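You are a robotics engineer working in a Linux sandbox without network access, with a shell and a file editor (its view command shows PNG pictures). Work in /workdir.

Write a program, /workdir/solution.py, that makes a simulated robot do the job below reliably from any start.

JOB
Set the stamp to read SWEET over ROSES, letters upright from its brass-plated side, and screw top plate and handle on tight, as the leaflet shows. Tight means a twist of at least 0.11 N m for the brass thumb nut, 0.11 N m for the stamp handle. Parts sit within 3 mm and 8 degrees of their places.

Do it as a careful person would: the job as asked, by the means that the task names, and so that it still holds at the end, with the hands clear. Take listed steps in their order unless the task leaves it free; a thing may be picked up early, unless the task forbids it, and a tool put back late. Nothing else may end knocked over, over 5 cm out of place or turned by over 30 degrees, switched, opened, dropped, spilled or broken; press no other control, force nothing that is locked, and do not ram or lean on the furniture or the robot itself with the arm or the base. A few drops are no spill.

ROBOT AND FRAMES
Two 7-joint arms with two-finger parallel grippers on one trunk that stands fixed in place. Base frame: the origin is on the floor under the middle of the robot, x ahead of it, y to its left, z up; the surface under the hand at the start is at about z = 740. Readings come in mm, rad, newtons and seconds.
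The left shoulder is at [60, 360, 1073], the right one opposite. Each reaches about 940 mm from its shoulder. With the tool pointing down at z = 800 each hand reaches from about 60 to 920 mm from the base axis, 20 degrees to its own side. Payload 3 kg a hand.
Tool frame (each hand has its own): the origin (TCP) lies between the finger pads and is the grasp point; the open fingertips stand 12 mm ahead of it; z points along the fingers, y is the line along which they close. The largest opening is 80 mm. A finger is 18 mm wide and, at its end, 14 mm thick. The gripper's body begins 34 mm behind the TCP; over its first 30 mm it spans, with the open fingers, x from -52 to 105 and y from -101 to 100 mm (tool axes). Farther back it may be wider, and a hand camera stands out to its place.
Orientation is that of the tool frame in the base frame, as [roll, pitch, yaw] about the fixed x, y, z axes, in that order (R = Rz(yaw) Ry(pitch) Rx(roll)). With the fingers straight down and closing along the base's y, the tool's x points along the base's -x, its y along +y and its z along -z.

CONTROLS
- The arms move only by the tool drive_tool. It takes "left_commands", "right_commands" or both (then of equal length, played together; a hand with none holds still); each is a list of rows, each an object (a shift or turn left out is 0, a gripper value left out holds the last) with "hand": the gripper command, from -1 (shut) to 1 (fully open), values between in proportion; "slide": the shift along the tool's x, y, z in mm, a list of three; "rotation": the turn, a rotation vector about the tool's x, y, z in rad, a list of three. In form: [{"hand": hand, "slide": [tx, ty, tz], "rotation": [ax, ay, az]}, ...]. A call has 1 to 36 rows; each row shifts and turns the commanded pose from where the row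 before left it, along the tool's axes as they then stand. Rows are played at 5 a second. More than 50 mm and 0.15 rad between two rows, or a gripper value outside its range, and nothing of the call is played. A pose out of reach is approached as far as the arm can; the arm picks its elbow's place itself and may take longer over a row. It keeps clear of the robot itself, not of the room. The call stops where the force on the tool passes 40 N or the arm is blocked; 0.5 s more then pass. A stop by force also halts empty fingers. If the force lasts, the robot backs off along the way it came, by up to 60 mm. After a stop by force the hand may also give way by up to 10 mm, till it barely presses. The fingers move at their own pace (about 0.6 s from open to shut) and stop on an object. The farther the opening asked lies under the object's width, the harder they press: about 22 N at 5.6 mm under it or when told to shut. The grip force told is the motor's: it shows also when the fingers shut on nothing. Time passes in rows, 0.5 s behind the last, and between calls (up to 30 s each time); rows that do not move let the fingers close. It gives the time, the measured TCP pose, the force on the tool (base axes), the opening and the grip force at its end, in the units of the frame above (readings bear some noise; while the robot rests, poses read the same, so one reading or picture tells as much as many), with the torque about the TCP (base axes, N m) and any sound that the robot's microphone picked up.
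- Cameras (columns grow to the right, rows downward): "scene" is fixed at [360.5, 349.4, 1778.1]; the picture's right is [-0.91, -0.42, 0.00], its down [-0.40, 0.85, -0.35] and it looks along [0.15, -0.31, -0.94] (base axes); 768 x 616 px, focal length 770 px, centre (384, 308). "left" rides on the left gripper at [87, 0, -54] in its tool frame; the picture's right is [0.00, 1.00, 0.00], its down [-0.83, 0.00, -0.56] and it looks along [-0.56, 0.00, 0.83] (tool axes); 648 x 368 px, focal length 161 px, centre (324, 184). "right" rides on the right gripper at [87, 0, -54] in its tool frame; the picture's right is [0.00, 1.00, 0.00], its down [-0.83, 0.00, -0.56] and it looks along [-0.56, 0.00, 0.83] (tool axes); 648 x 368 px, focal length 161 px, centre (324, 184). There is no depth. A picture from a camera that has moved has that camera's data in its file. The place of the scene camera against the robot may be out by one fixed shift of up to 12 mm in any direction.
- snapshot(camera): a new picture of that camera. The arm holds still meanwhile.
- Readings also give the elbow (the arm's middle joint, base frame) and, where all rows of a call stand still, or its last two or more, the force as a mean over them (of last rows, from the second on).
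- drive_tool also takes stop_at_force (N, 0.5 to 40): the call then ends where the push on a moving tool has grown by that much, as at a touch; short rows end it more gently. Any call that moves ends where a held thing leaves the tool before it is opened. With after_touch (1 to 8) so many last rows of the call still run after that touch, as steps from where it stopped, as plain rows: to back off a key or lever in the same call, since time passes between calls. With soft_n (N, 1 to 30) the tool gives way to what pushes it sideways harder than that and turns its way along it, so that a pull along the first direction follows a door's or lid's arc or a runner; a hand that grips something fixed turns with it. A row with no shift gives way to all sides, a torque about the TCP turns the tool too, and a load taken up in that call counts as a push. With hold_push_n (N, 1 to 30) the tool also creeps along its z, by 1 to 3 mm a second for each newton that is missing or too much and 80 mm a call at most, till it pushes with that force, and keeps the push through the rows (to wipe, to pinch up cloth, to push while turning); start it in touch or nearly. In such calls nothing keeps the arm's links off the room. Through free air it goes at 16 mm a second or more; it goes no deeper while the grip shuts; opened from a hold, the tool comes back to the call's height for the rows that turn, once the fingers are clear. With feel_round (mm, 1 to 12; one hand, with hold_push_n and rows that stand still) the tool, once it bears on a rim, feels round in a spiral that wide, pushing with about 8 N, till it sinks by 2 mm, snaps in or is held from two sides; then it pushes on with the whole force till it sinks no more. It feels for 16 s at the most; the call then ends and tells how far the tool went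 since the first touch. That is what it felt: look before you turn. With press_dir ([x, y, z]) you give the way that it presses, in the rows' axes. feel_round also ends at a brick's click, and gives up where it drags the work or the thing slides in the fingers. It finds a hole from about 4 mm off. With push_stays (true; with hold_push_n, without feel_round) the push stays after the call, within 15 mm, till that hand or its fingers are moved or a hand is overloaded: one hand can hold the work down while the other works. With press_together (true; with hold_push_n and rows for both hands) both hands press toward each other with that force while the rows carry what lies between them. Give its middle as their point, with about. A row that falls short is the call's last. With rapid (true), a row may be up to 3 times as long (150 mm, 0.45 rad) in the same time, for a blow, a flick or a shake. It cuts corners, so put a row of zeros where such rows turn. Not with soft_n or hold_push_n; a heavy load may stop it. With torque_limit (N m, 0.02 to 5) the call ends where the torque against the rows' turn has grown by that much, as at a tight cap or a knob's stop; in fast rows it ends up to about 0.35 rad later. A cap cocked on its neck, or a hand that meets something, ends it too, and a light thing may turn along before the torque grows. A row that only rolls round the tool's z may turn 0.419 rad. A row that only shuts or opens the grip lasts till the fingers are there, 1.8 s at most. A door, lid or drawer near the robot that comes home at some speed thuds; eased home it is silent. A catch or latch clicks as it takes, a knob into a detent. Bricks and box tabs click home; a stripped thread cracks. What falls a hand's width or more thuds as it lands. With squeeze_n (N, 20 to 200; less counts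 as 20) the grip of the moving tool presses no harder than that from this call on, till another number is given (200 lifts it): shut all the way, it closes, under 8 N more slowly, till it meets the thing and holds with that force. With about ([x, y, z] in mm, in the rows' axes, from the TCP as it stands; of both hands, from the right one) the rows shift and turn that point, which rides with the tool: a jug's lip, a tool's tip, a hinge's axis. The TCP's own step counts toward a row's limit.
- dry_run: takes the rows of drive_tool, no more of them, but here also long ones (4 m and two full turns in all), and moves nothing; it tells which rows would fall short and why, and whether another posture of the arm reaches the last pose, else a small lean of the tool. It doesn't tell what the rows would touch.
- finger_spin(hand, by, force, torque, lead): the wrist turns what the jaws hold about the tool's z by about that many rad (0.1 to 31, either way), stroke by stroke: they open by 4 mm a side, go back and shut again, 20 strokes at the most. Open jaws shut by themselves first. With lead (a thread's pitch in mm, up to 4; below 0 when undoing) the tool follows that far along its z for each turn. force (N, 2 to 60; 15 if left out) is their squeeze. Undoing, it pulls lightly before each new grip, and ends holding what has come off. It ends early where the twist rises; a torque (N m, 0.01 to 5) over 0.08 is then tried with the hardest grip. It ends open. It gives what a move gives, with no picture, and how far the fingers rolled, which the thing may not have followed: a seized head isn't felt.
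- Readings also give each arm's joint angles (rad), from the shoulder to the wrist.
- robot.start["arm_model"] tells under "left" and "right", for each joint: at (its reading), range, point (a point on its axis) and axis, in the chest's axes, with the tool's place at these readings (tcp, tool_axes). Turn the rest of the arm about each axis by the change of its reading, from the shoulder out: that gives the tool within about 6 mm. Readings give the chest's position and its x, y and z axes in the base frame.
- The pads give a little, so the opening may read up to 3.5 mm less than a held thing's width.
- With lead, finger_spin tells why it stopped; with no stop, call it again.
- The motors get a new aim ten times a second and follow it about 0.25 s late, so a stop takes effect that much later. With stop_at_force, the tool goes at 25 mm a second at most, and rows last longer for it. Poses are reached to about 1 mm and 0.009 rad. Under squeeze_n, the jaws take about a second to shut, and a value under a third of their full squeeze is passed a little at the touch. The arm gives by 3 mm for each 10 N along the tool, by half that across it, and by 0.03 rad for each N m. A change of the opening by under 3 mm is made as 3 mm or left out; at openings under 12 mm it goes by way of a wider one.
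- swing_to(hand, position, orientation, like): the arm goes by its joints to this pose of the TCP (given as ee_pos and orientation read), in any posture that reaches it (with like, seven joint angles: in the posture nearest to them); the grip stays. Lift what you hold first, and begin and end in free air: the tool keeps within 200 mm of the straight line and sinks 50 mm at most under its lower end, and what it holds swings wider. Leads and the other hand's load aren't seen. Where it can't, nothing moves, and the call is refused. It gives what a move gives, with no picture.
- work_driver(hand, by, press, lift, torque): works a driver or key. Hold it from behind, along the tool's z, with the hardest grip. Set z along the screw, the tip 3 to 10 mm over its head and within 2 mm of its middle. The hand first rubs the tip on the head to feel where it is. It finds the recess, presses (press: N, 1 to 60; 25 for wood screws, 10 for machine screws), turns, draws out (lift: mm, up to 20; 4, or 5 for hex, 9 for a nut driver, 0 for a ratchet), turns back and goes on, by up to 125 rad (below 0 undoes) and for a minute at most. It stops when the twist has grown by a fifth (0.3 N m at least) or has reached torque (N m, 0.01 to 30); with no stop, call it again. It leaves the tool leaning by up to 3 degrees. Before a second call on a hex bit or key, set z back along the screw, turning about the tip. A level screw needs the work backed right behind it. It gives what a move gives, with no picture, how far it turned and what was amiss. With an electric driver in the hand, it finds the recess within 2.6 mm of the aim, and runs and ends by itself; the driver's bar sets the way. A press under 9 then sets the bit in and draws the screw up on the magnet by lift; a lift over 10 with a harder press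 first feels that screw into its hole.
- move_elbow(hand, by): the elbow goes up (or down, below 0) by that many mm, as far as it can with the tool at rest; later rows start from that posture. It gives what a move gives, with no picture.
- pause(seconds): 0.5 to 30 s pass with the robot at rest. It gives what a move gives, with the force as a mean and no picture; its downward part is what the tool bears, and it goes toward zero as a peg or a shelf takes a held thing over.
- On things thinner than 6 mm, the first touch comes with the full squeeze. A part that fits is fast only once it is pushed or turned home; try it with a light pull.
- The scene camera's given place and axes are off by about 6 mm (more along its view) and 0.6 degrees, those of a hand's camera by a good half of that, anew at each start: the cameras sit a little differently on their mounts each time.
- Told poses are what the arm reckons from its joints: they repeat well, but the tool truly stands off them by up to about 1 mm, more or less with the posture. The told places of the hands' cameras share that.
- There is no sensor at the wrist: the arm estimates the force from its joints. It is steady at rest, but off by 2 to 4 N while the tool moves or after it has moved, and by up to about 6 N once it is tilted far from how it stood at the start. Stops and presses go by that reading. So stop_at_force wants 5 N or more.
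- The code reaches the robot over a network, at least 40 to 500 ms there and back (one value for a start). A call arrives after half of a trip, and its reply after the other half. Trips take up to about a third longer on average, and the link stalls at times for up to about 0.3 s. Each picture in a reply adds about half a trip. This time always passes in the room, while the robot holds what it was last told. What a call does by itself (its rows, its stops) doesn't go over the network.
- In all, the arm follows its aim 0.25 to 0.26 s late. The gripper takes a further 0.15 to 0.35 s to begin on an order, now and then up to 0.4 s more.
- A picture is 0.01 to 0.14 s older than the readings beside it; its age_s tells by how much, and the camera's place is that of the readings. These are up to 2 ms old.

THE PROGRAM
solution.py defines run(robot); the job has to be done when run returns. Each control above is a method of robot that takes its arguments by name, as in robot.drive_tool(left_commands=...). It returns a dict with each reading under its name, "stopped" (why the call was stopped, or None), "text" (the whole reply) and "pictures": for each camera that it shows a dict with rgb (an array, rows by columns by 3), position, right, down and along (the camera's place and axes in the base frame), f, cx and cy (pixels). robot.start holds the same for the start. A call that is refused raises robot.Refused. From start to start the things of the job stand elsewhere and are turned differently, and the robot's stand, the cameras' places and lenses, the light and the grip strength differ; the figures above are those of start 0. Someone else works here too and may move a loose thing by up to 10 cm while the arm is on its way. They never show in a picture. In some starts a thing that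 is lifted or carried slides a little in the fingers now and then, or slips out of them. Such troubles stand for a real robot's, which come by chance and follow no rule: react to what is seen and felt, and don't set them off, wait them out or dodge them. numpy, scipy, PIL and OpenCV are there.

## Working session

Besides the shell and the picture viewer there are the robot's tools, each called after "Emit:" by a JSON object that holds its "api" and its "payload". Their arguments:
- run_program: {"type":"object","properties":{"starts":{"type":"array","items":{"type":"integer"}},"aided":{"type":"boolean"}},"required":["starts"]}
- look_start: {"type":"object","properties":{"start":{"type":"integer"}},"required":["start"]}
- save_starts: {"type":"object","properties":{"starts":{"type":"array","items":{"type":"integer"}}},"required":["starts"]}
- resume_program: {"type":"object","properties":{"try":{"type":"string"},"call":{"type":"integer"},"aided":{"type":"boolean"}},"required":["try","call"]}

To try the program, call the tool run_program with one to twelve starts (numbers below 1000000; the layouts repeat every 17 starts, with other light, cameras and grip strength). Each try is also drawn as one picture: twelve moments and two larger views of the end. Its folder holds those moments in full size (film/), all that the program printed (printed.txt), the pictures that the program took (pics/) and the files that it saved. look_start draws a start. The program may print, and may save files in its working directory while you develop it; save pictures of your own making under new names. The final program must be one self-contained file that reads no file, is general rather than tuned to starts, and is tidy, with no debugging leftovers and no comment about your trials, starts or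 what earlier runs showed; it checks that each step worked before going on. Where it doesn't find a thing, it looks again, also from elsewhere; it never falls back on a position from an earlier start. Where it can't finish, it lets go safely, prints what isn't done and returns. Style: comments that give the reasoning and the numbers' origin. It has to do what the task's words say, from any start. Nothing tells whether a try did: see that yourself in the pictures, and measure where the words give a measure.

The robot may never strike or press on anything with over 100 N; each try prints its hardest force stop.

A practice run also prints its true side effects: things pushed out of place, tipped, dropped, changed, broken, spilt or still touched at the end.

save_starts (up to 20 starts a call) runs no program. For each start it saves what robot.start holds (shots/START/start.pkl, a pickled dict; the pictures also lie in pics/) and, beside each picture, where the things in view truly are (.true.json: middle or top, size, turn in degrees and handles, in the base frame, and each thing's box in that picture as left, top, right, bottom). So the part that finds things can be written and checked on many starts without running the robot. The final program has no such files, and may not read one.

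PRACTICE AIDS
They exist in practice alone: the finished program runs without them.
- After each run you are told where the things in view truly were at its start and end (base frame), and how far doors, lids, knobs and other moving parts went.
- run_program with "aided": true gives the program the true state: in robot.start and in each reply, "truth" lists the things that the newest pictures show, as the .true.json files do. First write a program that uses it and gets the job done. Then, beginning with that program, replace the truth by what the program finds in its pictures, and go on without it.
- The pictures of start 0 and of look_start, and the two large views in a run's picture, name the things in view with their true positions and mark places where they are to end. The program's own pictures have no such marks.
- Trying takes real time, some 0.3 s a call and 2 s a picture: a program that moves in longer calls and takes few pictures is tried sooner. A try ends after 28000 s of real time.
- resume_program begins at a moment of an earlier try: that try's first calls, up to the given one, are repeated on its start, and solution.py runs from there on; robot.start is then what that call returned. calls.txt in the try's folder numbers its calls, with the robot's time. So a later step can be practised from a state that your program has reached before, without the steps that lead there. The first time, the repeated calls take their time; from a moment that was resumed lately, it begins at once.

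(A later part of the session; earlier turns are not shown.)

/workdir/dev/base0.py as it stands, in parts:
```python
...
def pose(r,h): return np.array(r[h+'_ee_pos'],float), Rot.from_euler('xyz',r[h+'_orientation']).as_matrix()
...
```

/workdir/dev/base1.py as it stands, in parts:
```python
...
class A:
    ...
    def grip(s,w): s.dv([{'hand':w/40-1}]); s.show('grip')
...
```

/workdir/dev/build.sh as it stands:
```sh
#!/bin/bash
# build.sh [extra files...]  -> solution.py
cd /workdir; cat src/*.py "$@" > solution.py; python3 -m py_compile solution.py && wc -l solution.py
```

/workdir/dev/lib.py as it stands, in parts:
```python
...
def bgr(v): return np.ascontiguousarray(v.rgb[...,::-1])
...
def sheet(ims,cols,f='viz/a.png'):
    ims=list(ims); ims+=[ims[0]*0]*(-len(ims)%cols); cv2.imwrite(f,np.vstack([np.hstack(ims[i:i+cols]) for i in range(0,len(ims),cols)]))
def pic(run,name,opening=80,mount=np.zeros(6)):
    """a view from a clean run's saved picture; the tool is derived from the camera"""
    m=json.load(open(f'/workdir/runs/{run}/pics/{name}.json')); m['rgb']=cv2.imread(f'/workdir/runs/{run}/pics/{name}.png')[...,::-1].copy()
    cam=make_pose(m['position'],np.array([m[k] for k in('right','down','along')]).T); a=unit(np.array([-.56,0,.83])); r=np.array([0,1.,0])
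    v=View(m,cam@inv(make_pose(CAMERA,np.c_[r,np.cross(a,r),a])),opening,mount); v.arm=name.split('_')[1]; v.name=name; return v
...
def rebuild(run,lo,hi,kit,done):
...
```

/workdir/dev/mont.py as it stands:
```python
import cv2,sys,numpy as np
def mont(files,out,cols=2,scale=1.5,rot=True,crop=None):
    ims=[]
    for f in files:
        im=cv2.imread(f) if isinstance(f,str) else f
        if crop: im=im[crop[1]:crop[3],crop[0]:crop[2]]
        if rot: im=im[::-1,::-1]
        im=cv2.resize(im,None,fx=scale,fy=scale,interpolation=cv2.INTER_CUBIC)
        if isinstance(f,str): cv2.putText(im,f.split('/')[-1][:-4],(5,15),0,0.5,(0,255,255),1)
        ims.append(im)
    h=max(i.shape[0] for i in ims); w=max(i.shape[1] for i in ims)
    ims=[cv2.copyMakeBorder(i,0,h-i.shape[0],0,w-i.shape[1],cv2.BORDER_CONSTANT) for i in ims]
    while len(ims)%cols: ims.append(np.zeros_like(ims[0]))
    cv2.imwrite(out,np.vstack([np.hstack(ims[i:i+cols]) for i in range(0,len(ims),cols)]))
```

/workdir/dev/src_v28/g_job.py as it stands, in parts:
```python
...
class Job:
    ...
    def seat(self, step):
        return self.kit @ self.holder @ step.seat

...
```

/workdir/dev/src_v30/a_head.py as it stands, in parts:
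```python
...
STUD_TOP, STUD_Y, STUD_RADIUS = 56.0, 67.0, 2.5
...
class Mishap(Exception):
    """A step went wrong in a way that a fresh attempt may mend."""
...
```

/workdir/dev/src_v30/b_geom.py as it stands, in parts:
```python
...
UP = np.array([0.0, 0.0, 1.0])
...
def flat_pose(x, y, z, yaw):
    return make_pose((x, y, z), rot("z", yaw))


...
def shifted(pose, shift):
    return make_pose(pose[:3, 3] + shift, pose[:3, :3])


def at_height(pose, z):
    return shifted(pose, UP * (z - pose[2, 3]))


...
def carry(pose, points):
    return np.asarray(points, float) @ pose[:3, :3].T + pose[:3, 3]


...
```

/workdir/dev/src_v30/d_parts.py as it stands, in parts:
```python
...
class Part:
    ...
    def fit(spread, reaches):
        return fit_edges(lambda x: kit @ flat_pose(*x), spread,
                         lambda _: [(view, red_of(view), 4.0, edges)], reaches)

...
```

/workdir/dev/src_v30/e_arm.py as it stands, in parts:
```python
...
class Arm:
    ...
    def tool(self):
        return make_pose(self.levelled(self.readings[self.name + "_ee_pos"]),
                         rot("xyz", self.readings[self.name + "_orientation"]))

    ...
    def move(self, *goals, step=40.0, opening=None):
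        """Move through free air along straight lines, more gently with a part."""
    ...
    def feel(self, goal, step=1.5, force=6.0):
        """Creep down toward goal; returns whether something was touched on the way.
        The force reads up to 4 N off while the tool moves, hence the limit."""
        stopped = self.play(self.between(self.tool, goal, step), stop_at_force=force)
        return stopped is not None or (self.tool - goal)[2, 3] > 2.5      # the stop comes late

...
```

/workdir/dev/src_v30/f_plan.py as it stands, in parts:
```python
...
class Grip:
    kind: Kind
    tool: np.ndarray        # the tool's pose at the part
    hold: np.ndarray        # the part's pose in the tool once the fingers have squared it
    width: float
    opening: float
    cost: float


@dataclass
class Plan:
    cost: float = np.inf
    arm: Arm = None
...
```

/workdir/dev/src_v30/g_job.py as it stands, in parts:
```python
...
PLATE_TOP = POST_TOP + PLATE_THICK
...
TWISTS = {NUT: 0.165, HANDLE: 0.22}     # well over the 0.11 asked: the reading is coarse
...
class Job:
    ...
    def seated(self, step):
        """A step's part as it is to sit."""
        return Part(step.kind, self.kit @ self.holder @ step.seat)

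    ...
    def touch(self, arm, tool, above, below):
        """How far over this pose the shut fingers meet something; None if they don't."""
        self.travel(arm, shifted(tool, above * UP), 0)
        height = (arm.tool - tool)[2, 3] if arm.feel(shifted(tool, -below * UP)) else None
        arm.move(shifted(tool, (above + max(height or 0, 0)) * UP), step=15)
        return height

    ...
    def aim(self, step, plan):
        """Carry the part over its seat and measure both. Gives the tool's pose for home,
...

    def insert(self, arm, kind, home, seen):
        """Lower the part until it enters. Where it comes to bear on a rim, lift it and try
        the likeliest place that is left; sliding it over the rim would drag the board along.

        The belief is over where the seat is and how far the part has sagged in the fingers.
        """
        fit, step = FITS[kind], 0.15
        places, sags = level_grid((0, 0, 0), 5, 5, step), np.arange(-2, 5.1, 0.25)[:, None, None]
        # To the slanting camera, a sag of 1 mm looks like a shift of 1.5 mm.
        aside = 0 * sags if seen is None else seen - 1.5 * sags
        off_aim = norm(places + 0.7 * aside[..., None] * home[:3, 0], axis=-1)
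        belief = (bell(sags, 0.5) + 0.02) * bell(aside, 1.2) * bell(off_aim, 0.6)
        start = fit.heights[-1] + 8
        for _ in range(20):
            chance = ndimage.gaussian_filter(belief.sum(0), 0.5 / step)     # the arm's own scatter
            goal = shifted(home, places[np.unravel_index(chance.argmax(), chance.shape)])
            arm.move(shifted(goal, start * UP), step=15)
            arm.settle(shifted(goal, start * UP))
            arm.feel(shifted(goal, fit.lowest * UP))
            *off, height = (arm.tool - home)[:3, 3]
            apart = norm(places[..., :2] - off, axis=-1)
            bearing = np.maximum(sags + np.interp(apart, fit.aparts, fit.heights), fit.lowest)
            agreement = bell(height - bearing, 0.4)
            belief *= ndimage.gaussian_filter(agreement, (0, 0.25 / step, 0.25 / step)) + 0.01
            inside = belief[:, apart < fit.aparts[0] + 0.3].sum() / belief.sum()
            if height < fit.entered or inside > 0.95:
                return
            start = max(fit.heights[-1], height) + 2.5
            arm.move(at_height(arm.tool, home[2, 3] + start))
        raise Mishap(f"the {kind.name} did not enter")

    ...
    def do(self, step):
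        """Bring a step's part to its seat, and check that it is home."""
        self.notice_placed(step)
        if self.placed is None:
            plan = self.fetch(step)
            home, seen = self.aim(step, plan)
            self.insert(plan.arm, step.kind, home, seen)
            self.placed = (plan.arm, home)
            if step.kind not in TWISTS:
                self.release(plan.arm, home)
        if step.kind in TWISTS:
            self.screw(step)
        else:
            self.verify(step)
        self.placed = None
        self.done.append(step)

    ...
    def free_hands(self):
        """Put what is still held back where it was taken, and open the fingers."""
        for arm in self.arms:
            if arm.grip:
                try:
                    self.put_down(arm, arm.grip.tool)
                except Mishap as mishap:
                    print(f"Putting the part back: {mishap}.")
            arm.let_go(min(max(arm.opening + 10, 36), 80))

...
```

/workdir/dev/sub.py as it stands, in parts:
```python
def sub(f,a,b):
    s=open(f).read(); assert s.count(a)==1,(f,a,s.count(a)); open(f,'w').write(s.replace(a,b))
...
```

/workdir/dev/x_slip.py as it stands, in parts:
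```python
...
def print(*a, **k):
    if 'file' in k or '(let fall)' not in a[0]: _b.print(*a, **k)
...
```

Emit:
{"api": "resume_program", "payload": {"try": "033_start2016", "call": 562, "aided": true}}

```text
start 2016: the program ran to its end; ended at 1080 s after 12 calls; force stops 0; side effects: ts nut0 is still touched; picture: runs/039_start2016/film.png
truly, at the start (base frame, mm): letter block middle [741.0, -239.0, 765.0], turned 40.0 degrees; letter block middle [653.0, 209.0, 765.0], turned -13.0 degrees; letter block middle [467.0, -203.0, 749.0], turned 34.0 degrees; letter block middle [555.0, 202.0, 765.0], turned -68.0 degrees; letter block middle [709.0, 301.0, 756.0], turned 174.0 degrees; letter block middle [459.0, -296.0, 749.0], turned 157.0 degrees; letter block middle [599.0, -151.0, 765.0], turned -1.0 degrees; letter block middle [506.0, 109.0, 765.0], turned 166.0 degrees; letter block middle [597.0, -196.0, 765.0], turned 54.0 degrees; letter block middle [619.0, 44.0, 765.0], turned -107.0 degrees; clear top plate middle [547.0, -60.0, 764.0], turned -90.0 degrees; brass thumb nut middle [609.0, 225.0, 756.0], turned -107.0 degrees; brass thumb nut middle [450.0, -135.0, 747.0], turned 99.0 degrees; stamp handle middle [408.0, 71.0, 753.0], turned -7.0 degrees; stamp holder middle [672.0, -60.0, 773.0], turned -90.0 degrees; stamp project board middle [617.0, -60.0, 748.0], turned -90.0 degrees
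truly, at the end (base frame, mm): letter block middle [655.0, -105.0, 767.0], turned -89.0 degrees; letter block middle [688.0, -38.0, 767.0], turned -90.0 degrees; letter block middle [655.0, -83.0, 767.0], turned -89.0 degrees; letter block middle [688.0, -60.0, 767.0], turned -90.0 degrees; letter block middle [689.0, -104.0, 767.0], turned -90.0 degrees; letter block middle [654.0, -17.0, 767.0], turned -90.0 degrees; letter block middle [654.0, -38.0, 767.0], turned -90.0 degrees; letter block middle [688.0, -16.0, 767.0], turned -90.0 degrees; letter block middle [689.0, -82.0, 767.0], turned -90.0 degrees; letter block middle [654.0, -61.0, 767.0], turned -90.0 degrees; clear top plate middle [672.0, -60.0, 790.0], turned -89.0 degrees; brass thumb nut middle [672.0, -128.0, 801.0], turned -107.0 degrees; brass thumb nut middle [671.0, 6.0, 796.0], turned 179.0 degrees; stamp handle middle [408.0, 71.0, 753.0], turned -7.0 degrees; stamp holder middle [671.0, -61.0, 773.0], turned -90.0 degrees; stamp project board middle [616.0, -61.0, 748.0], turned -90.0 degrees
004, 1.7] F [1.1, 2.2, -4.7] T [-0.17, 0.2, -0.15] 16.5 30.7
left None None None None F None T None None None
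    brass thumb nut [671.0, -128.0, 805.0] -107.0 1
    brass thumb nut [670.0, 6.0, 797.0] 179.0 2
    stamp holder [671.0, -61.0, 775.0] -90.0 2
    stamp project board [616.0, -61.0, 748.0] -90.0 0
down 1068.4 stopped in row 6 (left hand): the force on the tool changed by as much as was asked; the commanded pose now lies on the row's line, as far along as the tool got [671.7, -127.2, 809.4] [-3.141, 0.004, 1.702] F [2.6, 0.8, -0.4] T [-0.28, 0.17, 0.05] 16.5 30.8
back 0.28 1069.5 None [671.1, -126.1, 813.4] [-3.14, 0.004, 1.983] F [1.9, 2.2, -4.5] T [-0.09, 0.34, -0.06] 17.1 30.9
left None None None None F None T None None None
    brass thumb nut [671.0, -128.0, 805.0] -107.0 1
    brass thumb nut [671.0, 6.0, 797.0] 179.0 2
    stamp holder [671.0, -61.0, 775.0] -90.0 2
    stamp project board [616.0, -61.0, 748.0] -90.0 0
down 1071.9 stopped in row 6 (left hand): the force on the tool changed by as much as was asked; the commanded pose now lies on the row's line, as far along as the tool got [671.2, -127.1, 809.3] [3.141, 0.004, 1.983] F [2.3, 0.9, -0.2] T [-0.1, 0.3, 0.14] 17.1 31.0
back 0.56 1073.5 None [671.1, -126.6, 813.9] [-3.136, -0.001, 2.539] F [1.3, 2.9, -4.6] T [-0.44, 0.21, -0.09] 16.5 31.1
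left None None None None F None T None None None
    brass thumb nut [672.0, -127.0, 805.0] -107.0 2
    brass thumb nut [671.0, 6.0, 797.0] 179.0 2
    stamp holder [671.0, -61.0, 775.0] -90.0 2
    stamp project board [616.0, -61.0, 748.0] -90.0 0
down 1075.7 stopped in row 6 (left hand): the force on the tool changed by as much as was asked; the commanded pose now lies on the row's line, as far along as the tool got [671.1, -127.3, 809.7] [-3.142, 0.0, 2.543] F [2.1, 0.6, -0.8] T [-0.09, 0.11, 0.19] 16.5 31.0
back 1.12 1078.0 None [671.5, -126.6, 814.2] [-3.135, -0.004, -2.615] F [1.9, 0.9, -2.9] T [-0.22, 0.19, -0.06] 17.3 30.9
left None None None None F None T None None None
    brass thumb nut [672.0, -126.0, 806.0] -106.0 2
    brass thumb nut [671.0, 7.0, 797.0] 179.0 2
    stamp holder [671.0, -60.0, 775.0] -90.0 2
    stamp project board [616.0, -61.0, 748.0] -90.0 0
down 1080.2 stopped in row 6 (left hand): the force on the tool changed by as much as was asked; the commanded pose now lies on the row's line, as far along as the tool got [671.3, -128.1, 809.7] [-3.138, -0.002, -2.616] F [0.9, 0.1, -0.8] T [-0.09, 0.15, 0.09] 17.1 30.6
```

```bash
cd /workdir; cat dev/sub.py; cat dev/lib.py; ls runs/033_start2019/pics | grep png | tr '\n' ' '
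```

```text
def sub(f,a,b):
    s=open(f).read(); assert s.count(a)==1,(f,a,s.count(a)); open(f,'w').write(s.replace(a,b))
def cut(f,a,b,new):
    s=open(f).read(); assert s.count(a)==1,(f,a,s.count(a)); i=s.index(a); j=s.index(b,i+len(a)) if b else len(s); open(f,'w').write(s[:i]+new+s[j:])
A,B,C,D,E,F,G=('src/a_head.py','src/b_geom.py','src/c_view.py','src/d_parts.py','src/e_arm.py','src/f_plan.py','src/g_job.py'); H='dev/hooks.py'
import sys,pickle,time,os,glob,json
SRC=[f for f in sorted(glob.glob(os.environ.get('SRC','/workdir/src')+'/*.py'))]
exec(''.join(open(f).read() for f in SRC))
sys.path.insert(0,'/workdir/dev')
from mont import mont
np.set_printoptions(suppress=True,precision=2,linewidth=170)
def load(run):
    if not os.path.exists(run): run=sorted(glob.glob(f'/workdir/runs/{run}'))[-1]
    out=[]
    for r in pickle.load(open(run+'/log.pkl','rb')):
        p=dict(r['meta']); p['rgb']=cv2.imdecode(r['png'],1)
        v=View(p,r['tool'],r['opening'],r['mount']); v.arm=r['arm']; v.truth=r['truth']; v.who=r['who']; v.clock=r['clock']; v.joints=r['joints']
        out.append(v)
    return out
def bgr(v): return np.ascontiguousarray(v.rgb[...,::-1])
def survey(run):
    V=load(run); out={}
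    kit=find_kit(V[:2])
    for a in('left','right'):
        W=[v for v in V[2:] if v.arm==a]; S=W[:10]
        m,k,sh=calibrate(S,at_height(kit,TABLE_Z))
        for v in W: v.set_mount(m); v.kit=k; v.mount=m
        out[a]=(k,S,W[10:])
    T=[]
    for v in V:
        for t in v.truth or []:
            if not any(t['name']==o['name'] and np.linalg.norm(np.subtract(t['centre'],o['centre']))<4 for o in T): T.append(t)
    return out,T
def cached(run):
    f='/workdir/dev/cache_'+run+'.pkl'
    if not os.path.exists(f):
        o,T=survey(run); pickle.dump({a:(k,S[0].mount) for a,(k,S,C) in o.items()},open(f,'wb'))
    c=pickle.load(open(f,'rb')); V=load(run); out={}
    for a,(k,m) in c.items():
        W=[v for v in V[2:] if v.arm==a]
        for v in W: v.set_mount(m); v.kit=k; v.mount=m
        out[a]=(k,W[:10],W[10:])
    T=[]
    for v in V:
        for t in v.truth or []:
            if not any(t['name']==o['name'] and np.linalg.norm(np.subtract(t['centre'],o['centre']))<4 for o in T): T.append(t)
    return out,T
def labelled(run):
    """truth at start with letters, from the longest listing"""
    V=load(run); best=None; T=[]
    import re
    s=int(run.split('start')[-1])%17
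    from lay import truth
    lists=[json.load(open(f))['things'] for f in glob.glob(f'/workdir/shots/{s}/pics/*.true.json')]+[v.truth for v in V if v.truth]
    L=max(lists,key=lambda l:sum(t['name']=='letter block' for t in l))
    B=[t for t in L if t['name']=='letter block']; assert len(B)==10
    return [(np.array(t['centre']),l) for t,l in zip(B,'SWEETROSES')]
def show(v,parts,c,half=30,sc=6,ev=True):
    p=v.project(c); x0,y0=int(p[0])-half,int(p[1])-half
    im=window(v.rgb,np.array([x0,y0]),(2*half,2*half)).astype(float); im=np.clip(im*230/max(np.percentile(im,99),1),0,255).astype(np.uint8)
    im=cv2.resize(im[...,::-1],None,fx=sc,fy=sc,interpolation=cv2.INTER_CUBIC)
    out=[im]
    if ev:
        e=window(v.evidence[...,:3],np.array([x0,y0]),(2*half,2*half)); out.append(cv2.resize((e*127+127).astype(np.uint8),None,fx=sc,fy=sc,interpolation=cv2.INTER_NEAREST))
    for im in out:
      for part in parts:
        for pts,_ in part.kind.pieces:
            q=(v.project(carry(part.pose,pts))-(x0,y0)+.5)*sc-.5
            cv2.polylines(im,[cv2.convexHull(q.astype(np.int32))],True,(255,255,0),1)
    return np.vstack(out)
def tour_of(run,lo):
    V=load(run); out=[]
    hi=lo
    while hi<len(V) and 'tour' in V[hi].who and (hi==lo or not(V[hi].arm=='left' and V[hi-1].arm=='right')): hi+=1
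    J=pickle.load(open(glob.glob(f'/workdir/runs/{run}')[0]+'/jobs.pkl','rb')); L=pickle.load(open(glob.glob(f'/workdir/runs/{run}')[0]+'/log.pkl','rb'))
    ks=[k for k in J if k>=L[hi-1]['call']]; j=J[min(ks) if ks else max(J)]
    for a,m in zip(('left','right'),j['mounts']):
        W=[v for v in V[lo:hi] if v.arm==a]
        for v in W: v.set_mount(m)
        out.append(W)
    j['leaflet']=[Box(*b) for b in j['leaflet']]
    T=[]
    for v in V[lo:hi]:
        for t in v.truth or []:
            if 'tilt' in t and not any(t['name']==o['name'] and np.linalg.norm(np.subtract(t['centre'],o['centre']))<4 for o in T): T.append(t)
    return out,j,T
def last_tour(run):
    V=load(run); lo=max(i for i,v in enumerate(V) if 'tour' in v.who and v.arm=='left' and not('tour' in V[i-1].who and V[i-1].arm=='left'))
    (Lv,Rv),j,T=tour_of(run,lo); ex=V[lo+20:]
    for v in ex:
        v.set_mount(j['mounts'][v.arm=='right'])
        for t in v.truth or []:
            if 'tilt' in t and not any(t['name']==o['name'] and np.linalg.norm(np.subtract(t['centre'],o['centre']))<4 for o in T): T.append(t)
    return Lv,Rv,ex,j,[t for t in T if not t['name'].startswith(('stamp pro','stamp hol','stamp lea','floral'))]
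NAME={'block':'block','thumb nut':'b nut','handle':'andle','top plate':'plate'}
def data(run):
    if run.startswith('019'):
        Lv,Rv,ex,j,T=last_tour(run); return Lv,Rv,j['kit'],j['leaflet'],STEPS[:j['done']],T
    if ':' in run:
        (Lv,Rv),j,T=tour_of(run.split(':')[0],int(run.split(':')[1])); return Lv,Rv,j['kit'],j['leaflet'],STEPS[:j['done']],[t for t in T if t['name'][-5:] in NAME.values()]
    o,T=cached(run); return o['left'][1],o['right'][1],o['right'][0],None,[],[t for t in T if t['name'][-5:] in NAME.values()]
def prepare(run):
    Lv,Rv,kit,lf,done,T=data(run); VV=Lv+Rv
    for W in (Lv,Rv):
        m,k,sh=calibrate(W,kit)
        for v in W: v.correct(kit@inv(k))
    if lf is None: lf,_=find_surroundings(VV,kit)
    fitted=[Part(s.kind,kit@s.seat) for s in done]
    for v in VV: weigh_colours(v,kit,[b for p in fitted for b in p.boxes()],lf)
    return VV,kit,fitted,T
KINDS={k.name:k for k in (LETTER,NUT,HANDLE,PLATE)}
def mkview(r,mount):
    p=dict(r['meta']); p['rgb']=cv2.imdecode(r['png'],1)
    v=View(p,r['tool'],r['opening'],mount); v.arm=r['arm']; v.truth=r['truth']; v.who=r['who']; v.call=r['call']; return v
def case(name):
    """tour views (prepared), later close views, kit, fitted parts, leaflet, truth, job"""
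    L,ex,j=pickle.load(open(f'/workdir/dev/cases/{name}.pkl','rb')); kit=j['kit']; lf=[Box(*b) for b in j['leaflet']]
    VV,X=([mkview(r,j['mounts'][r['arm']=='right']) for r in l] for l in (L,ex))
    for a in('left','right'):
        W=[v for v in VV if v.arm==a]; m,k,sh=calibrate(W,kit)
        for v in W: v.correct(kit@inv(k))
    fitted=[Part(s.kind,kit@j['holder']@s.seat) for s in STEPS[:j['done']]]; T=[]
    for v in VV+X: weigh_colours(v,kit,[b for p in fitted for b in p.boxes()],lf)
    for v in VV:
        for t in v.truth or []:
            if 'tilt' in t and t['name'][-5:] in NAME.values() and not any(t['name']==o['name'] and np.linalg.norm(np.subtract(t['centre'],o['centre']))<4 for o in T): T.append(t)
    return VV,X,kit,fitted,lf,T,j
def patch(v,c,mm=90,size=340,ev=False,parts=()):
    p=v.project(c); half=int(np.clip(mm*v.focal/v.depth(c),20,170)); im=show(v,parts,c,half,size/2/half,ev); return cv2.resize(im,(size,size*(2 if ev else 1)))
def sheet(ims,cols,f='viz/a.png'):
    ims=list(ims); ims+=[ims[0]*0]*(-len(ims)%cols); cv2.imwrite(f,np.vstack([np.hstack(ims[i:i+cols]) for i in range(0,len(ims),cols)]))
def pic(run,name,opening=80,mount=np.zeros(6)):
    """a view from a clean run's saved picture; the tool is derived from the camera"""
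    m=json.load(open(f'/workdir/runs/{run}/pics/{name}.json')); m['rgb']=cv2.imread(f'/workdir/runs/{run}/pics/{name}.png')[...,::-1].copy()
    cam=make_pose(m['position'],np.array([m[k] for k in('right','down','along')]).T); a=unit(np.array([-.56,0,.83])); r=np.array([0,1.,0])
    v=View(m,cam@inv(make_pose(CAMERA,np.c_[r,np.cross(a,r),a])),opening,mount); v.arm=name.split('_')[1]; v.name=name; return v
def pics(run,lo,hi): return [os.path.basename(f)[:-4] for f in sorted(glob.glob(f'/workdir/runs/{run}/pics/*t.png')) if lo<=int(os.path.basename(f).split('_')[0])<=hi]
def rebuild(run,lo,hi,kit,done):
    VV=[pic(run,n) for n in pics(run,lo,hi)]; M={}; K={}
    for a in('left','right'):
        W=[v for v in VV if v.arm==a]; M[a],K[a],sh=calibrate(W,kit)
    kit=shifted(K['left'],(K['right']-K['left'])[:3,3]/2)
    for v in VV: v.correct(kit@inv(K[v.arm]))
    lf,heaps=find_surroundings(VV,kit); fitted=[Part(s.kind,kit@s.seat) for s in STEPS[:done]]
    for v in VV: weigh_colours(v,kit,[b for p in fitted for b in p.boxes()],lf)
    return VV,kit,M,lf,fitted
000_left.png 000_right.png 000_scene.png 003_left.png 004_right.png 014_left.png 017_left.png 019_left.png 021_left.png 024_left.png 026_left.png 028_left.png 031_left.png 034_left.png 036_left.png 039_left.png 049_right.png 053_right.png 055_right.png 058_right.png 060_right.png 062_right.png 065_right.png 067_right.png 070_right.png 072_right.png 075_right.png 080_left.png 087_left.png 104_left.png 107_left.png 115_left.png 130_left.png 134_left.png 143_left.png 159_left.png 163_left.png 172_left.png 188_left.png 193_right.png 199_right.png 216_right.png 220_left.png 227_left.png 243_left.png 247_right.png 260_left.png 262_left.png 265_left.png 267_left.png 269_left.png 271_left.png 273_left.png 275_left.png 277_left.png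 279_left.png 282_left.png 284_left.png 286_left.png 288_left.png 291_left.png 293_left.png 295_left.png 299_right.png 302_right.png 304_right.png 306_right.png 308_right.png 310_right.png 312_right.png 314_right.png 316_right.png 319_right.png 321_right.png 323_right.png 325_right.png 327_right.png 330_right.png 332_right.png 334_right.png 340_left.png 342_left.png 344_left.png 346_left.png 348_left.png 350_left.png 352_left.png 354_left.png 356_left.png 359_left.png 361_left.png 363_left.png 368_left.png 370_left.png 373_left.png 375_left.png 377_left.png 381_right.png 384_right.png 386_right.png 388_right.png 390_right.png 392_right.png 394_right.png 396_right.png 398_right.png 400_right.png 403_right.png 405_right.png 407_right.png 409_right.png 412_right.png 414_right.png 416_right.png 422_left.png 424_left.png 426_left.png 428_left.png 430_left.png 432_left.png 434_left.png 436_left.png 438_left.png 440_left.png 443_left.png 445_left.png 450_left.png 452_left.png 455_left.png 457_left.png 459_left.png 462_right.png 466_right.png 468_right.png 470_right.png 472_right.png 474_right.png 476_right.png 478_right.png 480_right.png 482_right.png 484_right.png 486_right.png 488_right.png 494_right.png 497_right.png 499_right.png 501_right.png 507_left.png 509_left.png 511_left.png 513_left.png 515_left.png 517_left.png 519_left.png 521_left.png 523_left.png 525_left.png 527_left.png 529_left.png 535_left.png 537_left.png 539_left.png 541_left.png 543_left.png 546_right.png 549_right.png 551_right.png 553_right.png 555_right.png 557_right.png 559_right.png 561_right.png 563_right.png 565_right.png 568_right.png 570_right.png 575_right.png 577_right.png 580_right.png 582_right.png 584_right.png 588_right.png 601_right.png 605_right.png 622_left.png 626_left.png 634_left.png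 648_left.png 651_left.png 657_left.png 672_left.png 675_left.png 681_left.png 695_left.png 699_right.png 705_right.png 720_right.png 725_left.png 731_left.png 744_left.png 748_left.png 752_left.png 760_left.png 813_right.png 818_right.png 822_right.png 828_right.png 876_right.png 878_right.png 892_left.png 898_left.png 
```

```bash
cd /workdir; sed -n 50,470p src/d_parts.py
```

```text
@dataclass(eq=False)
class Part:
    kind: Kind
    pose: np.ndarray
    score: float = 0.0      # how well it matches the pictures
    letter: str = None

    @property
    def middle(self):
        return carry(self.pose, UP * self.kind.height / 2)

    @property
    def tilt(self):
        return np.arccos(np.clip(self.pose[2, 2], -1, 1))

    @property
    def lying(self):
        return np.sin(self.tilt) > 0.5

    @property
    def heading(self):
        """The direction toward which its axis is tipped."""
        return np.arctan2(self.pose[1, 2], self.pose[0, 2])

    @property
    def bottom(self):
        """The height of its lowest point."""
        if self.kind is PLATE:
            return self.boxes()[0].corners()[:, 2].min()
        return min(carry(self.pose, points)[:, 2].min() for points, _ in self.kind.pieces)

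    def boxes(self):
        return [box.moved(self.pose) for box in self.kind.boxes]

    def opaque_boxes(self):
        return self.boxes()[1:] if self.kind is PLATE else self.boxes()


def resting(kind, middle, yaw, tilt):
    """A part's pose, its axis tipped toward the yaw's direction."""
    return make_pose(middle, rot("z", yaw) @ rot("y", tilt)) @ make_pose(-UP * kind.height / 2)


def pivoted(part, axis, turns):
    """A part's poses when turned about an axis through its middle."""
    pivot = make_pose(part.middle)
    return [pivot @ small_pose(np.r_[0, 0, 0, axis * turn]) @ inv(pivot) @ part.pose
            for turn in turns]


def nearest_views(views, point, count):
    """The views that show a level patch round a point largest."""
    around = point + np.array([(x, y, 0) for x, y in product((-9, 9), repeat=2)])
    showing = [view for view in views if view.sees(around).all() and not view.hidden(point)]
    showing.sort(key=lambda view: (point - view.eye)[2] / norm(view.eye - point) ** 3)
    return showing[:count]


# ---- Outlines, by colour ---------------------------------------------------------------
BOX_SIDES = np.array([(0, 1, 3, 2), (4, 5, 7, 6), (0, 1, 5, 4),     # by a Box's corners
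                      (2, 3, 7, 6), (0, 2, 6, 4), (1, 3, 7, 5)])
EDGE_WEIGHT = 3.0       # an edge is a line, and is to count about as much as a face
RUBBER_WEIGHT = 3       # the rubber is small, but it alone tells a block's ends apart


def square(size):
    return np.ones((size, size), np.uint8)


def inked(view):
    """Brightness without the red channel, which is the first to be overexposed."""
    return view.rgb[..., 1:].mean(2, np.float32)


def hues(view):
    """Redness and yellowness, as logarithms of ratios: these hardly change in a shadow."""
    logs = np.log(cv2.GaussianBlur(view.rgb.astype(np.float32), (0, 0), 0.6) + 8)
    return logs[..., 0] - logs[..., 1], logs[..., 1] - logs[..., 2]


def doubled(vectors):
    """Vectors with their angles doubled, so that an edge is the same either way round."""
    x, y = np.moveaxis(vectors, -1, 0)
    return np.stack([x * x - y * y, 2 * x * y], -1) / np.maximum(np.hypot(x, y), 1e-6)[..., None]


def edge_evidence(view):
    """The direction of the sharp edges at each pixel, as a doubled vector up to 1 long."""
    down, across = np.gradient(np.log(cv2.GaussianBlur(inked(view), (0, 0), 0.6) + 12))
    strongest = cv2.dilate(np.hypot(down, across), square(3)) + 0.05    # grain reaches 0.02
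    return doubled(np.dstack([down, -across])) / strongest[..., None]


def warmth_over_ground(view, redness, yellowness):
    """Above zero where a pixel is warmer in colour than the ground round it.

    In this mix the green mat and the grey board are alike, and every part lies 0.2 or more
    above them. The ground is what is left when all that is under 70 px wide is taken away.
    """
    warmth = 0.62 * redness + 0.78 * yellowness
    ground = cv2.resize(warmth, None, fx=0.125, fy=0.125, interpolation=cv2.INTER_AREA)
    ground = cv2.morphologyEx(ground, cv2.MORPH_OPEN, square(9))
    warmth = warmth - cv2.resize(cv2.blur(ground, (3, 3)), warmth.shape[::-1])
    warmth += 0.25 * ((view.rgb[..., 0] > 248) & (warmth > 0.05))   # overexposure pales the wood
    # The true outline lies about halfway up a blurred edge.
    return warmth - np.clip(0.45 * cv2.dilate(warmth, square(5)), 0.14, 0.33)


def weigh_colours(view, kit, fitted, leaflet):
    """Give a view the evidence for wood, brass and red at each pixel, from -1 to 1, and
    for edges, which alone show a block before a rack.

    Before the pale fittings only the brass's and the red's own hues tell; before the
    red-brown holder, the blocks' wood is 0.1 to 0.25 more yellow than red.
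    """
    redness, yellowness = hues(view)
    warm, red, deep_red, brass = (np.clip(over / 0.1, -1, 1) for over in (
        warmth_over_ground(view, redness, yellowness),
        redness - 0.52, redness - 0.72, yellowness - 0.8))      # midway between the materials
    before_ground = [np.minimum(warm, np.minimum(-red, 0.6 - 0.4 * brass)),
                     np.minimum(warm, np.minimum(-deep_red, 0.55 + 0.45 * brass)),
                     np.minimum(warm, 0.3 + 0.7 * red)]
    before_fixtures = [np.minimum(0, -deep_red), np.minimum(brass, -red), deep_red]
    holder_boxes = [box.moved(kit) for box in [DECK] + POSTS]
    holder = ndimage.binary_erosion(view.outside(holder_boxes, 0) == 0, iterations=2)
    holder &= view.free * view.outside(fitted, 2) > 0
    if holder.any():
        paler = (yellowness - redness)[holder]
        paler -= np.percentile(paler, 40)
        before_fixtures[WOOD][holder] = np.clip((paler - 0.11) / 0.06, -1, 1)
    plain = view.outside([box.moved(kit) for box in FIXTURES] + fitted, 2)[..., None] > 0
    colours = np.where(plain, np.dstack(before_ground), np.dstack(before_fixtures))
    colours[..., BRASS] = ndimage.grey_closing(colours[..., BRASS], 7)      # fill in its gleam
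    # Above its white margin, the leaflet has pictures of the very parts.
    pictured = [Box(box.low + 25 * UP, box.high, box.pose) for box in leaflet[:1]]
    usable = view.free * view.outside(pictured, 2)
    view.evidence = np.dstack([colours, edge_evidence(view)]) * usable[..., None]
    view.screens = holder_boxes + fitted


def draw_box_edges(layer, view, corners, outline, thickness):
    """Draw the edges of those sides of a box that face the camera, as doubled vectors."""
    cv2.fillConvexPoly(layer, cv2.convexHull(outline), (0, 0), shift=4)
    middles = corners[BOX_SIDES].mean(1)
    facing = BOX_SIDES[((middles - corners.mean(0)) * (view.eye - middles)).sum(1) > 0]
    starts, ends = outline[facing.ravel()], outline[np.roll(facing, 1, 1).ravel()]
    for start, end, way in zip(starts.tolist(), ends.tolist(), doubled(unit(1.0 * ends - starts))):
        cv2.line(layer, start, end, (EDGE_WEIGHT * way).tolist(), thickness, shift=4)


def draw(view, kind, pose, fine=3):
    """How much of each pixel each colour covers, and a block's edges, in a window; and
    the window's corner. The pieces are drawn enlarged, from far to near."""
    pieces = [(carry(pose, points), BRASS if colour == DULL and pose[2, 2] < 0.5 else colour)
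              for points, colour in kind.pieces]
    pieces.sort(key=lambda piece: -norm(piece[0].mean(0) - view.eye))
    outlines = [np.clip(view.project(points), -100, 750) for points, _ in pieces]
    corner = np.floor(np.vstack(outlines).min(0)).astype(int) - 2
    size = np.ceil(np.vstack(outlines).max(0)).astype(int) - corner + 3
    colours, edges = (np.zeros((*size[::-1] * fine, depth), np.float32) for depth in (3, 2))
    paints = np.eye(4, 3) * (1, 1, RUBBER_WEIGHT if kind is LETTER else 1)
    for outline, (points, colour) in zip(outlines, pieces):
        outline = np.round(((outline - corner + 0.5) * fine - 0.5) * 2 ** 4).astype(np.int32)
        cv2.fillConvexPoly(colours, cv2.convexHull(outline), paints[colour].tolist(), shift=4)
        if kind is LETTER:
            draw_box_edges(edges, view, points, outline, fine)
    layers = [cv2.resize(layer, size, interpolation=cv2.INTER_AREA) for layer in (colours, edges)]
    return np.dstack(layers), corner


def window(image, corner, size):
    """A cut-out of the image, with zeros beyond its border."""
    cut = np.zeros((size[1], size[0]) + image.shape[2:], image.dtype)
    (left, top), (right, bottom) = np.clip([corner, corner + size], 0, image.shape[1::-1])
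    if left < right and top < bottom:
        x, y = corner
        cut[top - y:bottom - y, left - x:right - x] = image[top:bottom, left:right]
    return cut


def most_evidence(view, part):
    """What a perfect match would gather. Where colours tell nothing, little is expected,
    and real edges are blurred to about half their drawn strength."""
    cover, corner = draw(view, part.kind, part.pose)
    telling = np.where(window(view.evidence, corner, cover.shape[1::-1]) != 0, 1.0, 0.2)
    return 1 + (np.abs(cover) * telling * (1, 1, 1, 0.55, 0.55)).sum()


def match_outline(views, kind, poses, shifts):
    """The pose and shift at which a part's outline covers the most evidence.

    Returns the part, whose score is 1 for a perfect match, and the sum of the evidence.
    """
    best = (None, -np.inf)
    for pose in poses:
        middle, total = Part(kind, pose).middle, 0.0
        for view in views:
            cover, corner = draw(view, kind, pose)
            moves = view.project(middle + shifts) - view.project(middle)
            reach = int(min(np.abs(moves).max(), 80)) + 3
            patch = window(view.evidence, corner - reach, np.array(cover.shape[1::-1]) + 2 * reach)
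            sums = sum(cv2.matchTemplate(patch[..., k], cover[..., k], cv2.TM_CCORR)
                       for k in np.flatnonzero(cover.any((0, 1))))
            total += sample(sums, moves + reach, cv2.INTER_CUBIC)
        if total.max() > best[1]:
            best = (Part(kind, shifted(pose, shifts[total.argmax()])), total.max())
    part, total = best
    part.score = total / sum(most_evidence(view, part) for view in views)
    return part, total


def refine_outline(views, part, reach=4.0):
    """The same part with its place, and its turn about the upright, fitted more finely."""
    round_about = part.kind is not LETTER and np.sin(part.tilt) < 0.1
    for turn in (0.24, 0.08):
        poses = pivoted(part, UP, [0] if round_about else np.linspace(-turn, turn, 5))
        part, total = match_outline(views, part.kind, poses, level_shifts(reach, reach / 8))
        reach = 1.5
    return part, total


def propped(views, part):
    """The part as it may lie with one end or side on something higher."""
    for size in (1.0, 1.0, 0.4):
        along = part.pose[:3, 2]
        for axis in [unit(np.cross(along, UP)), UP] + [along] * (part.kind is LETTER):
            poses = pivoted(part, axis, size * np.linspace(-0.3, 0.3, 5))
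            part, total = match_outline(views, part.kind, poses, cube_shifts(3 * size, size))
    return part, total


def explain(views, boxes):
    """Take a known thing's pixels out of the evidence, so that they count for no other."""
    for view in views:
        view.evidence[view.outside(boxes, 1) == 0] = -0.01


# ---- Letters ---------------------------------------------------------------------------
# The ink on the blocks' top faces, in cells of 1 mm: x from -7 to 7, y from 6 down to -4.
GLYPHS = """
     .....     |....        ...|   ........    |   +++++++++.  |  .......      |     .....     |
    .+. .+.    |.+#+    .   .#.|   .##+...+.   |  .+..+#+..+.  |  .+#+..++.    |   .++...++.   |
    ++   ..    | .#+   .#.  .+ |    ##.   ..   |   .  .#+  ..  |   +#+   ##    |   +#.   .#+   |
    +#.        |  ##.  +#+  +. |    ##.        |      +#+      |   +#+   ##.   |  .##     +#.  |
    .##+.      |  +#. .###  +  |    ##. .+     |      +#+      |   +#+  .#+    |  .#+     +#+  |
     .####.    |  .#+ +.+#. +  |    ##++++     |      +#+      |   +#+..+#.    |  +#+     +#+  |
       .+#+    |   ##.+ .#++.  |    ##.  .     |      +#+      |   +#+.+#+     |  .#+     +#+  |
    .    +#    |   +##+  ###   |    ##.        |      +#+      |   +#+ .#+     |  .##     +#.  |
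    +    ++    |   .##   +#+   |    ##.    +   |      +#+      |   +#+  .#+    |   +#.   .#+   |
    ++...+.    |    #+   .#.   |   .##+...++   |     .+##.     |   +#+   +#.   |    ++. .++.   |
    ......     |    ..    +.   |   .........   |     .....     |  .....   ...  |     .....     |
"""
FACE_STEP, FACE_HALF = 0.5, 9.0     # the grid on which faces are compared
LEGIBLE = 0.68          # a letter correlates by 0.7 or more, anything else by 0.65 at most
SURELY_TOP = 0.82       # the letter on a lying block's side stays under this


def face_pattern(index):
    """A top face's brightness on the grid of level_grid."""
    ink = np.array([[" .+#".index(c) / 3 for c in row.split("|")[index]]
                    for row in GLYPHS.strip("\n").split("\n")])
    x, y, _ = np.moveaxis(level_grid((0, 0, 0), FACE_HALF, FACE_HALF, FACE_STEP), -1, 0)
    face = 1 - 0.9 * ndimage.map_coordinates(ink, [6 - y, x + 7], order=1, mode="grid-constant")
    face[(np.abs(x) < 6.8) & (np.abs(y + 7.1) < 0.7)] = 0.25    # the underline tells up from down
    return ndimage.gaussian_filter(face, 1.0).astype(np.float32)


FACES = {letter: face_pattern(index) for index, letter in enumerate("SWETRO")}


def evenly_lit(patch, step):
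    """Divide by the brightness between the strokes: the hand's shadow often lies on a face."""
    smooth = cv2.GaussianBlur(patch, (0, 0), 0.5 / step)
    paper = cv2.morphologyEx(smooth, cv2.MORPH_CLOSE, square(2 * round(2 / step) + 1))
    return patch / np.maximum(paper, 8)     # no stroke is as wide as those 4 mm


def match_face(views, poses, reach, letters=tuple(FACES)):
    """The block whose top face correlates best with the pictures, shifted by up to reach."""
    grid = level_grid((0, 0, BLOCK_HEIGHT), FACE_HALF + reach, FACE_HALF + reach, FACE_STEP)
    images = [inked(view) for view in views]
    best = None
    for pose in poses:
        patches = [evenly_lit(sample(image, view.project(carry(pose, grid))), FACE_STEP)
                   for view, image in zip(views, images)]
        for letter in letters:
            score = np.mean([cv2.matchTemplate(patch, FACES[letter], cv2.TM_CCOEFF_NORMED)
                             for patch in patches], 0)
            if best is None or score.max() > best[0]:
                best = (score.max(), score, pose, letter)
    _, score, pose, letter = best
    fine = cv2.resize(score, None, fx=5, fy=5, interpolation=cv2.INTER_CUBIC)
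    peak = np.array(np.unravel_index(fine.argmax(), fine.shape)) - (len(fine) - 1) / 2
    return Part(LETTER, pose @ flat_pose(*(peak * FACE_STEP / 5), 0, 0), float(fine.max()), letter)


def read_block(views, foot, reach):
    """An upright block near a point, turned any way, with its letter."""
    part = match_face(views, turned(make_pose(foot), circle(15)), reach)
    return match_face(views, turned(part.pose, np.linspace(-0.12, 0.12, 9)), 1.5)


# ---- Which way up a nut is -------------------------------------------------------------
def hollowness(views, nut):
    """How much darker a nut's foot is in its middle than round it, as a logarithm.

    Near views that face the foot count for more; with none, the result is zero.
    """
    shifts, total, weights = level_shifts(1.2, 0.4)[:, None], np.zeros(1), 0.3

    def brightness(view, radius):
        ring = shifts + carry(nut.pose, lathe((0, radius)))
        return np.log(sample(view.rgb, view.project(ring))[..., :2].mean(2) + 4)

    for view in views:
        way = nut.pose[:3, 3] - view.eye
        weight = max(0.0, unit(way) @ nut.pose[:3, 2] - 0.25) * 170 ** 2 / (way @ way)
        darker = np.percentile(brightness(view, 5.8), 20, axis=1) - brightness(view, 0)[:, 0]
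        total, weights = total + weight * darker, weights + weight
    return total.max() / weights


def turn_nut(views, nut):
    """The nut as it rests. Its outline is only a little larger when it has fallen over,
    but then its threaded hollow mostly shows as a dark spot."""
    options = []
    for tilt, height in NUT.rests:
        on_its_side = np.sin(tilt) > 0.1
        if len(views) > 1 or not on_its_side:       # one view can't tell a lying one
            for yaw in circle(15) if on_its_side else [0.0]:
                pose = resting(NUT, (*nut.middle[:2], nut.bottom + height), yaw, tilt)
                options.append(match_outline(views, NUT, [pose], level_shifts(4, 0.5)))
    (standing, total), *others = options
    signs = [hollowness(views, other) + 2 * (more / max(total, 1.0) - 1) for other, more in others]
    # This measure is 0.1 at most for a standing nut and about 0.3 or more for a fallen one.
    return others[np.argmax(signs)][0] if max(signs) > 0.22 else standing


# ---- Searching -------------------------------------------------------------------------
# The colours that must show near a spot for a kind to be worth trying, with their weights.
SIGNS = {LETTER: (1, 0, RUBBER_WEIGHT), NUT: (0, 1, 0), HANDLE: (0, 0, 1)}


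def shelf_grid(shelf, height, step):
    """Points at a height over a box's top, and half a block's length beyond its edges."""
    middle, half = (shelf.low + shelf.high) / 2, (shelf.high - shelf.low) / 2 + 16
    return carry(shelf.pose, level_grid((*middle[:2], shelf.high[2] + height), *half[:2], step))


def support_levels(shelves, point):
    """The heights of the surfaces that a part near this point may rest on."""
    tops = [shelf.top(point + level_shifts(12, 12)).max() for shelf in shelves]
    return np.unique(np.round([top for top in tops if top > 0], 1))


def mosaic(views, grid, values):
    """What the pictures show at a grid's points, by values(view, pixels), the nearer ones
    counting for more. It fades to zero where there are only distant ones."""
    total, weights = np.zeros((2,) + grid.shape[:-1], np.float32)
    for view in views:
        weight = view.sees(grid) * (200 / norm(grid - view.eye, axis=-1)) ** 3
        total += weight * values(view, view.project(grid))
        weights += weight
    return total / (weights + 0.15)


def promise_at(views, grid, weights):
    """How far the pictures agree that something of these colours is at each point."""
    def strongest(view, pixels):
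        return sample((view.evidence[..., :3] * np.float32(weights)).max(2), pixels)

    return mosaic(views, grid, strongest)


def peaks(scores, points, least, apart):
    """The best points, one after the other. The caller may lower scores meanwhile."""
    while scores.max() > least:
        index = np.unravel_index(scores.argmax(), scores.shape)
        scores[norm((points - points[index])[..., :2], axis=-1) < apart] = -1
        yield points[index]


def face_likeness(views, grid):
    """How well each point of a 1 mm grid correlates with any top face, turned any way."""
    ink = mosaic(views, grid, lambda view, pixels: evenly_lit(sample(inked(view), pixels), 1.0) - 1)
    radii = norm(level_grid((0, 0, 0), FACE_HALF, FACE_HALF, 1.0), axis=-1)
    disc, best = np.float32(radii < HEAD / 2 - 0.2), np.zeros_like(ink)
    for face, degrees in product(FACES.values(), range(0, 360, 15)):
        pattern = ndimage.rotate(face, degrees, reshape=False, order=1, mode="nearest")[::2, ::2]
        pattern = (pattern - pattern[disc > 0].mean()) * disc
        best = np.maximum(best, cv2.filter2D(ink, -1, pattern / norm(pattern)))
    spread = cv2.filter2D(ink ** 2, -1, disc) - cv2.filter2D(ink, -1, disc) ** 2 / disc.sum()
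    return best / np.sqrt(np.maximum(spread, 0) + 0.3)      # grain alone is to count for little


def find_upright_blocks(views, shelves):
    """The blocks whose faces can be read, whatever their colour and their ground."""
    grids = [shelf_grid(shelf, BLOCK_HEIGHT, 1.0) for shelf in shelves]
    scores = np.concatenate([face_likeness(views, grid).ravel() for grid in grids])
    blocks = []
    for spot in peaks(scores, np.vstack([grid.reshape(-1, 3) for grid in grids]), LEGIBLE, 12):
        near = nearest_views(views, spot, 3)
        readings = [read_block(near, (*spot[:2], level), 4)
                    for level in support_levels(shelves, spot) if len(near) > 1]
        block = max(readings, key=lambda block: block.score, default=None)
        if block and block.score > LEGIBLE:
            outline = identify(views, shelves, spot) if block.score < SURELY_TOP else None
            if not (outline and outline.kind is LETTER and outline.lying):
                blocks.append(block)
    return blocks


def rough_matches(views, shelves, spot):
    """The best match near a spot for each kind, each way to rest and each surface."""
    shifts = level_shifts(18, 1.2)
    shares = np.mean([sample(view.evidence[..., :3], view.project(spot + shifts)) > 0.5
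                      for view in views], (0, 1))
    for kind, weights in SIGNS.items():
        if shares @ weights > 0.013:        # a patch of some 4 mm square
            rests = kind.rests[:1] if kind is NUT else kind.rests       # see turn_nut
            for (tilt, height), level in product(rests, support_levels(shelves, spot)):
```

```bash
cd /workdir; python3 - <<'E'
exec(open('dev/sub.py').read())
sub(F,'''    opening: float
    cost: float


@dataclass
class Plan:''','''    opening: float
    cost: float
    bound: bool = False     # the part has been on its stud, where its thread may have caught


@dataclass
class Plan:''')
sub(G,'''    def insert(self, arm, kind, home, seen):''','''    def gauge(self, step, arm, home):
        """Set the held part on the plate between the studs, to learn home's true height.

        A nut that has entered stands only 2 mm lower than one that bears on the stud's tip,
        while the grip and the arm's reckoning are each good to about 1 mm.
        """
        between = (0, np.copysign(STUD_Y / 2, step.seat[1, 3]), PLATE_TOP)
        aside = carry(self.kit @ self.holder, between) - self.seated(step).pose[:3, 3]
        height = self.touch(arm, shifted(home, aside), 16, 7)
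        if height is None or abs(height) > 4:
            raise Mishap(f"the {step.kind.name} has slid in the fingers")
        return shifted(home, height * UP)

    def insert(self, arm, kind, home, seen):''')
sub(G,'''        for _ in range(20):
            chance =''','''        for attempt in range(20):
            if attempt:
                arm.move(at_height(arm.tool, home[2, 3] + start))
            chance =''')
sub(G,'''            arm.feel(shifted(goal, fit.lowest * UP))
''','''            arm.grip.bound = kind in TWISTS
            arm.feel(shifted(goal, fit.lowest * UP))
''')
sub(G,'''            start = max(fit.heights[-1], height) + 2.5
            arm.move(at_height(arm.tool, home[2, 3] + start))
''','''            start = max(fit.heights[-1], height) + 2.5
''')
sub(G,'''            home, seen = self.aim(step, plan)
''','''            home, seen = self.aim(step, plan)
            if step.kind in TWISTS:
                home = self.gauge(step, plan.arm, home)
''')
sub(G,'''        """Put what is still held back where it was taken, and open the fingers."""
        for arm in self.arms:
            if arm.grip:
''','''        """Put what is still held back where it was taken, and open the fingers. What may
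        have caught on its stud is left there: the light holder would come along unfelt."""
        for arm in self.arms:
            if arm.grip and not arm.grip.bound:
''')
E
dev/build.sh dev/hooks.py; python3 dev/lint.py | grep -v "unused local\|undefined"
cat > dev/t23.py <<'E'
from lib import *
run='033_start2019'
VV,kit,M,lf,fitted=rebuild(run,260,334,flat_pose(672,90,740,0),6)
print(kit[:3,3])
v=pic(run,'588_right',46,M['right']); print(v.tool[:3,3])
v2=pic(run,'247_right',46,M['right']); print(v2.tool[:3,3])
pickle.dump((kit,M),open('/tmp/k.pkl','wb'))
sheet([cv2.resize(bgr(x),None,fx=1,fy=1) for x in (v2,v)],2)
E
OMP_NUM_THREADS=1 PYTHONPATH=dev python3 dev/t23.py
```

```text
2350 solution.py
dups ['Arm', 'run']
unused ['_time']
long [2279, 2280, 2281, 2282, 2293, 2295, 2296, 2297, 2301, 2319, 2321, 2324, 2325, 2327, 2328, 2329, 2330, 2332, 2335, 2339, 2341, 2350] trail []Traceback (most recent call last):
  File "/workdir/dev/t23.py", line 1, in <module>
    from lib import *
  File "/workdir/dev/lib.py", line 3, in <module>
    exec(''.join(open(f).read() for f in SRC))
    ~~~~^^^^^^^^^^^^^^^^^^^^^^^^^^^^^^^^^^^^^^
  File "<string>", line 20, in <module>
ModuleNotFoundError: No module named 'cv2'
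```

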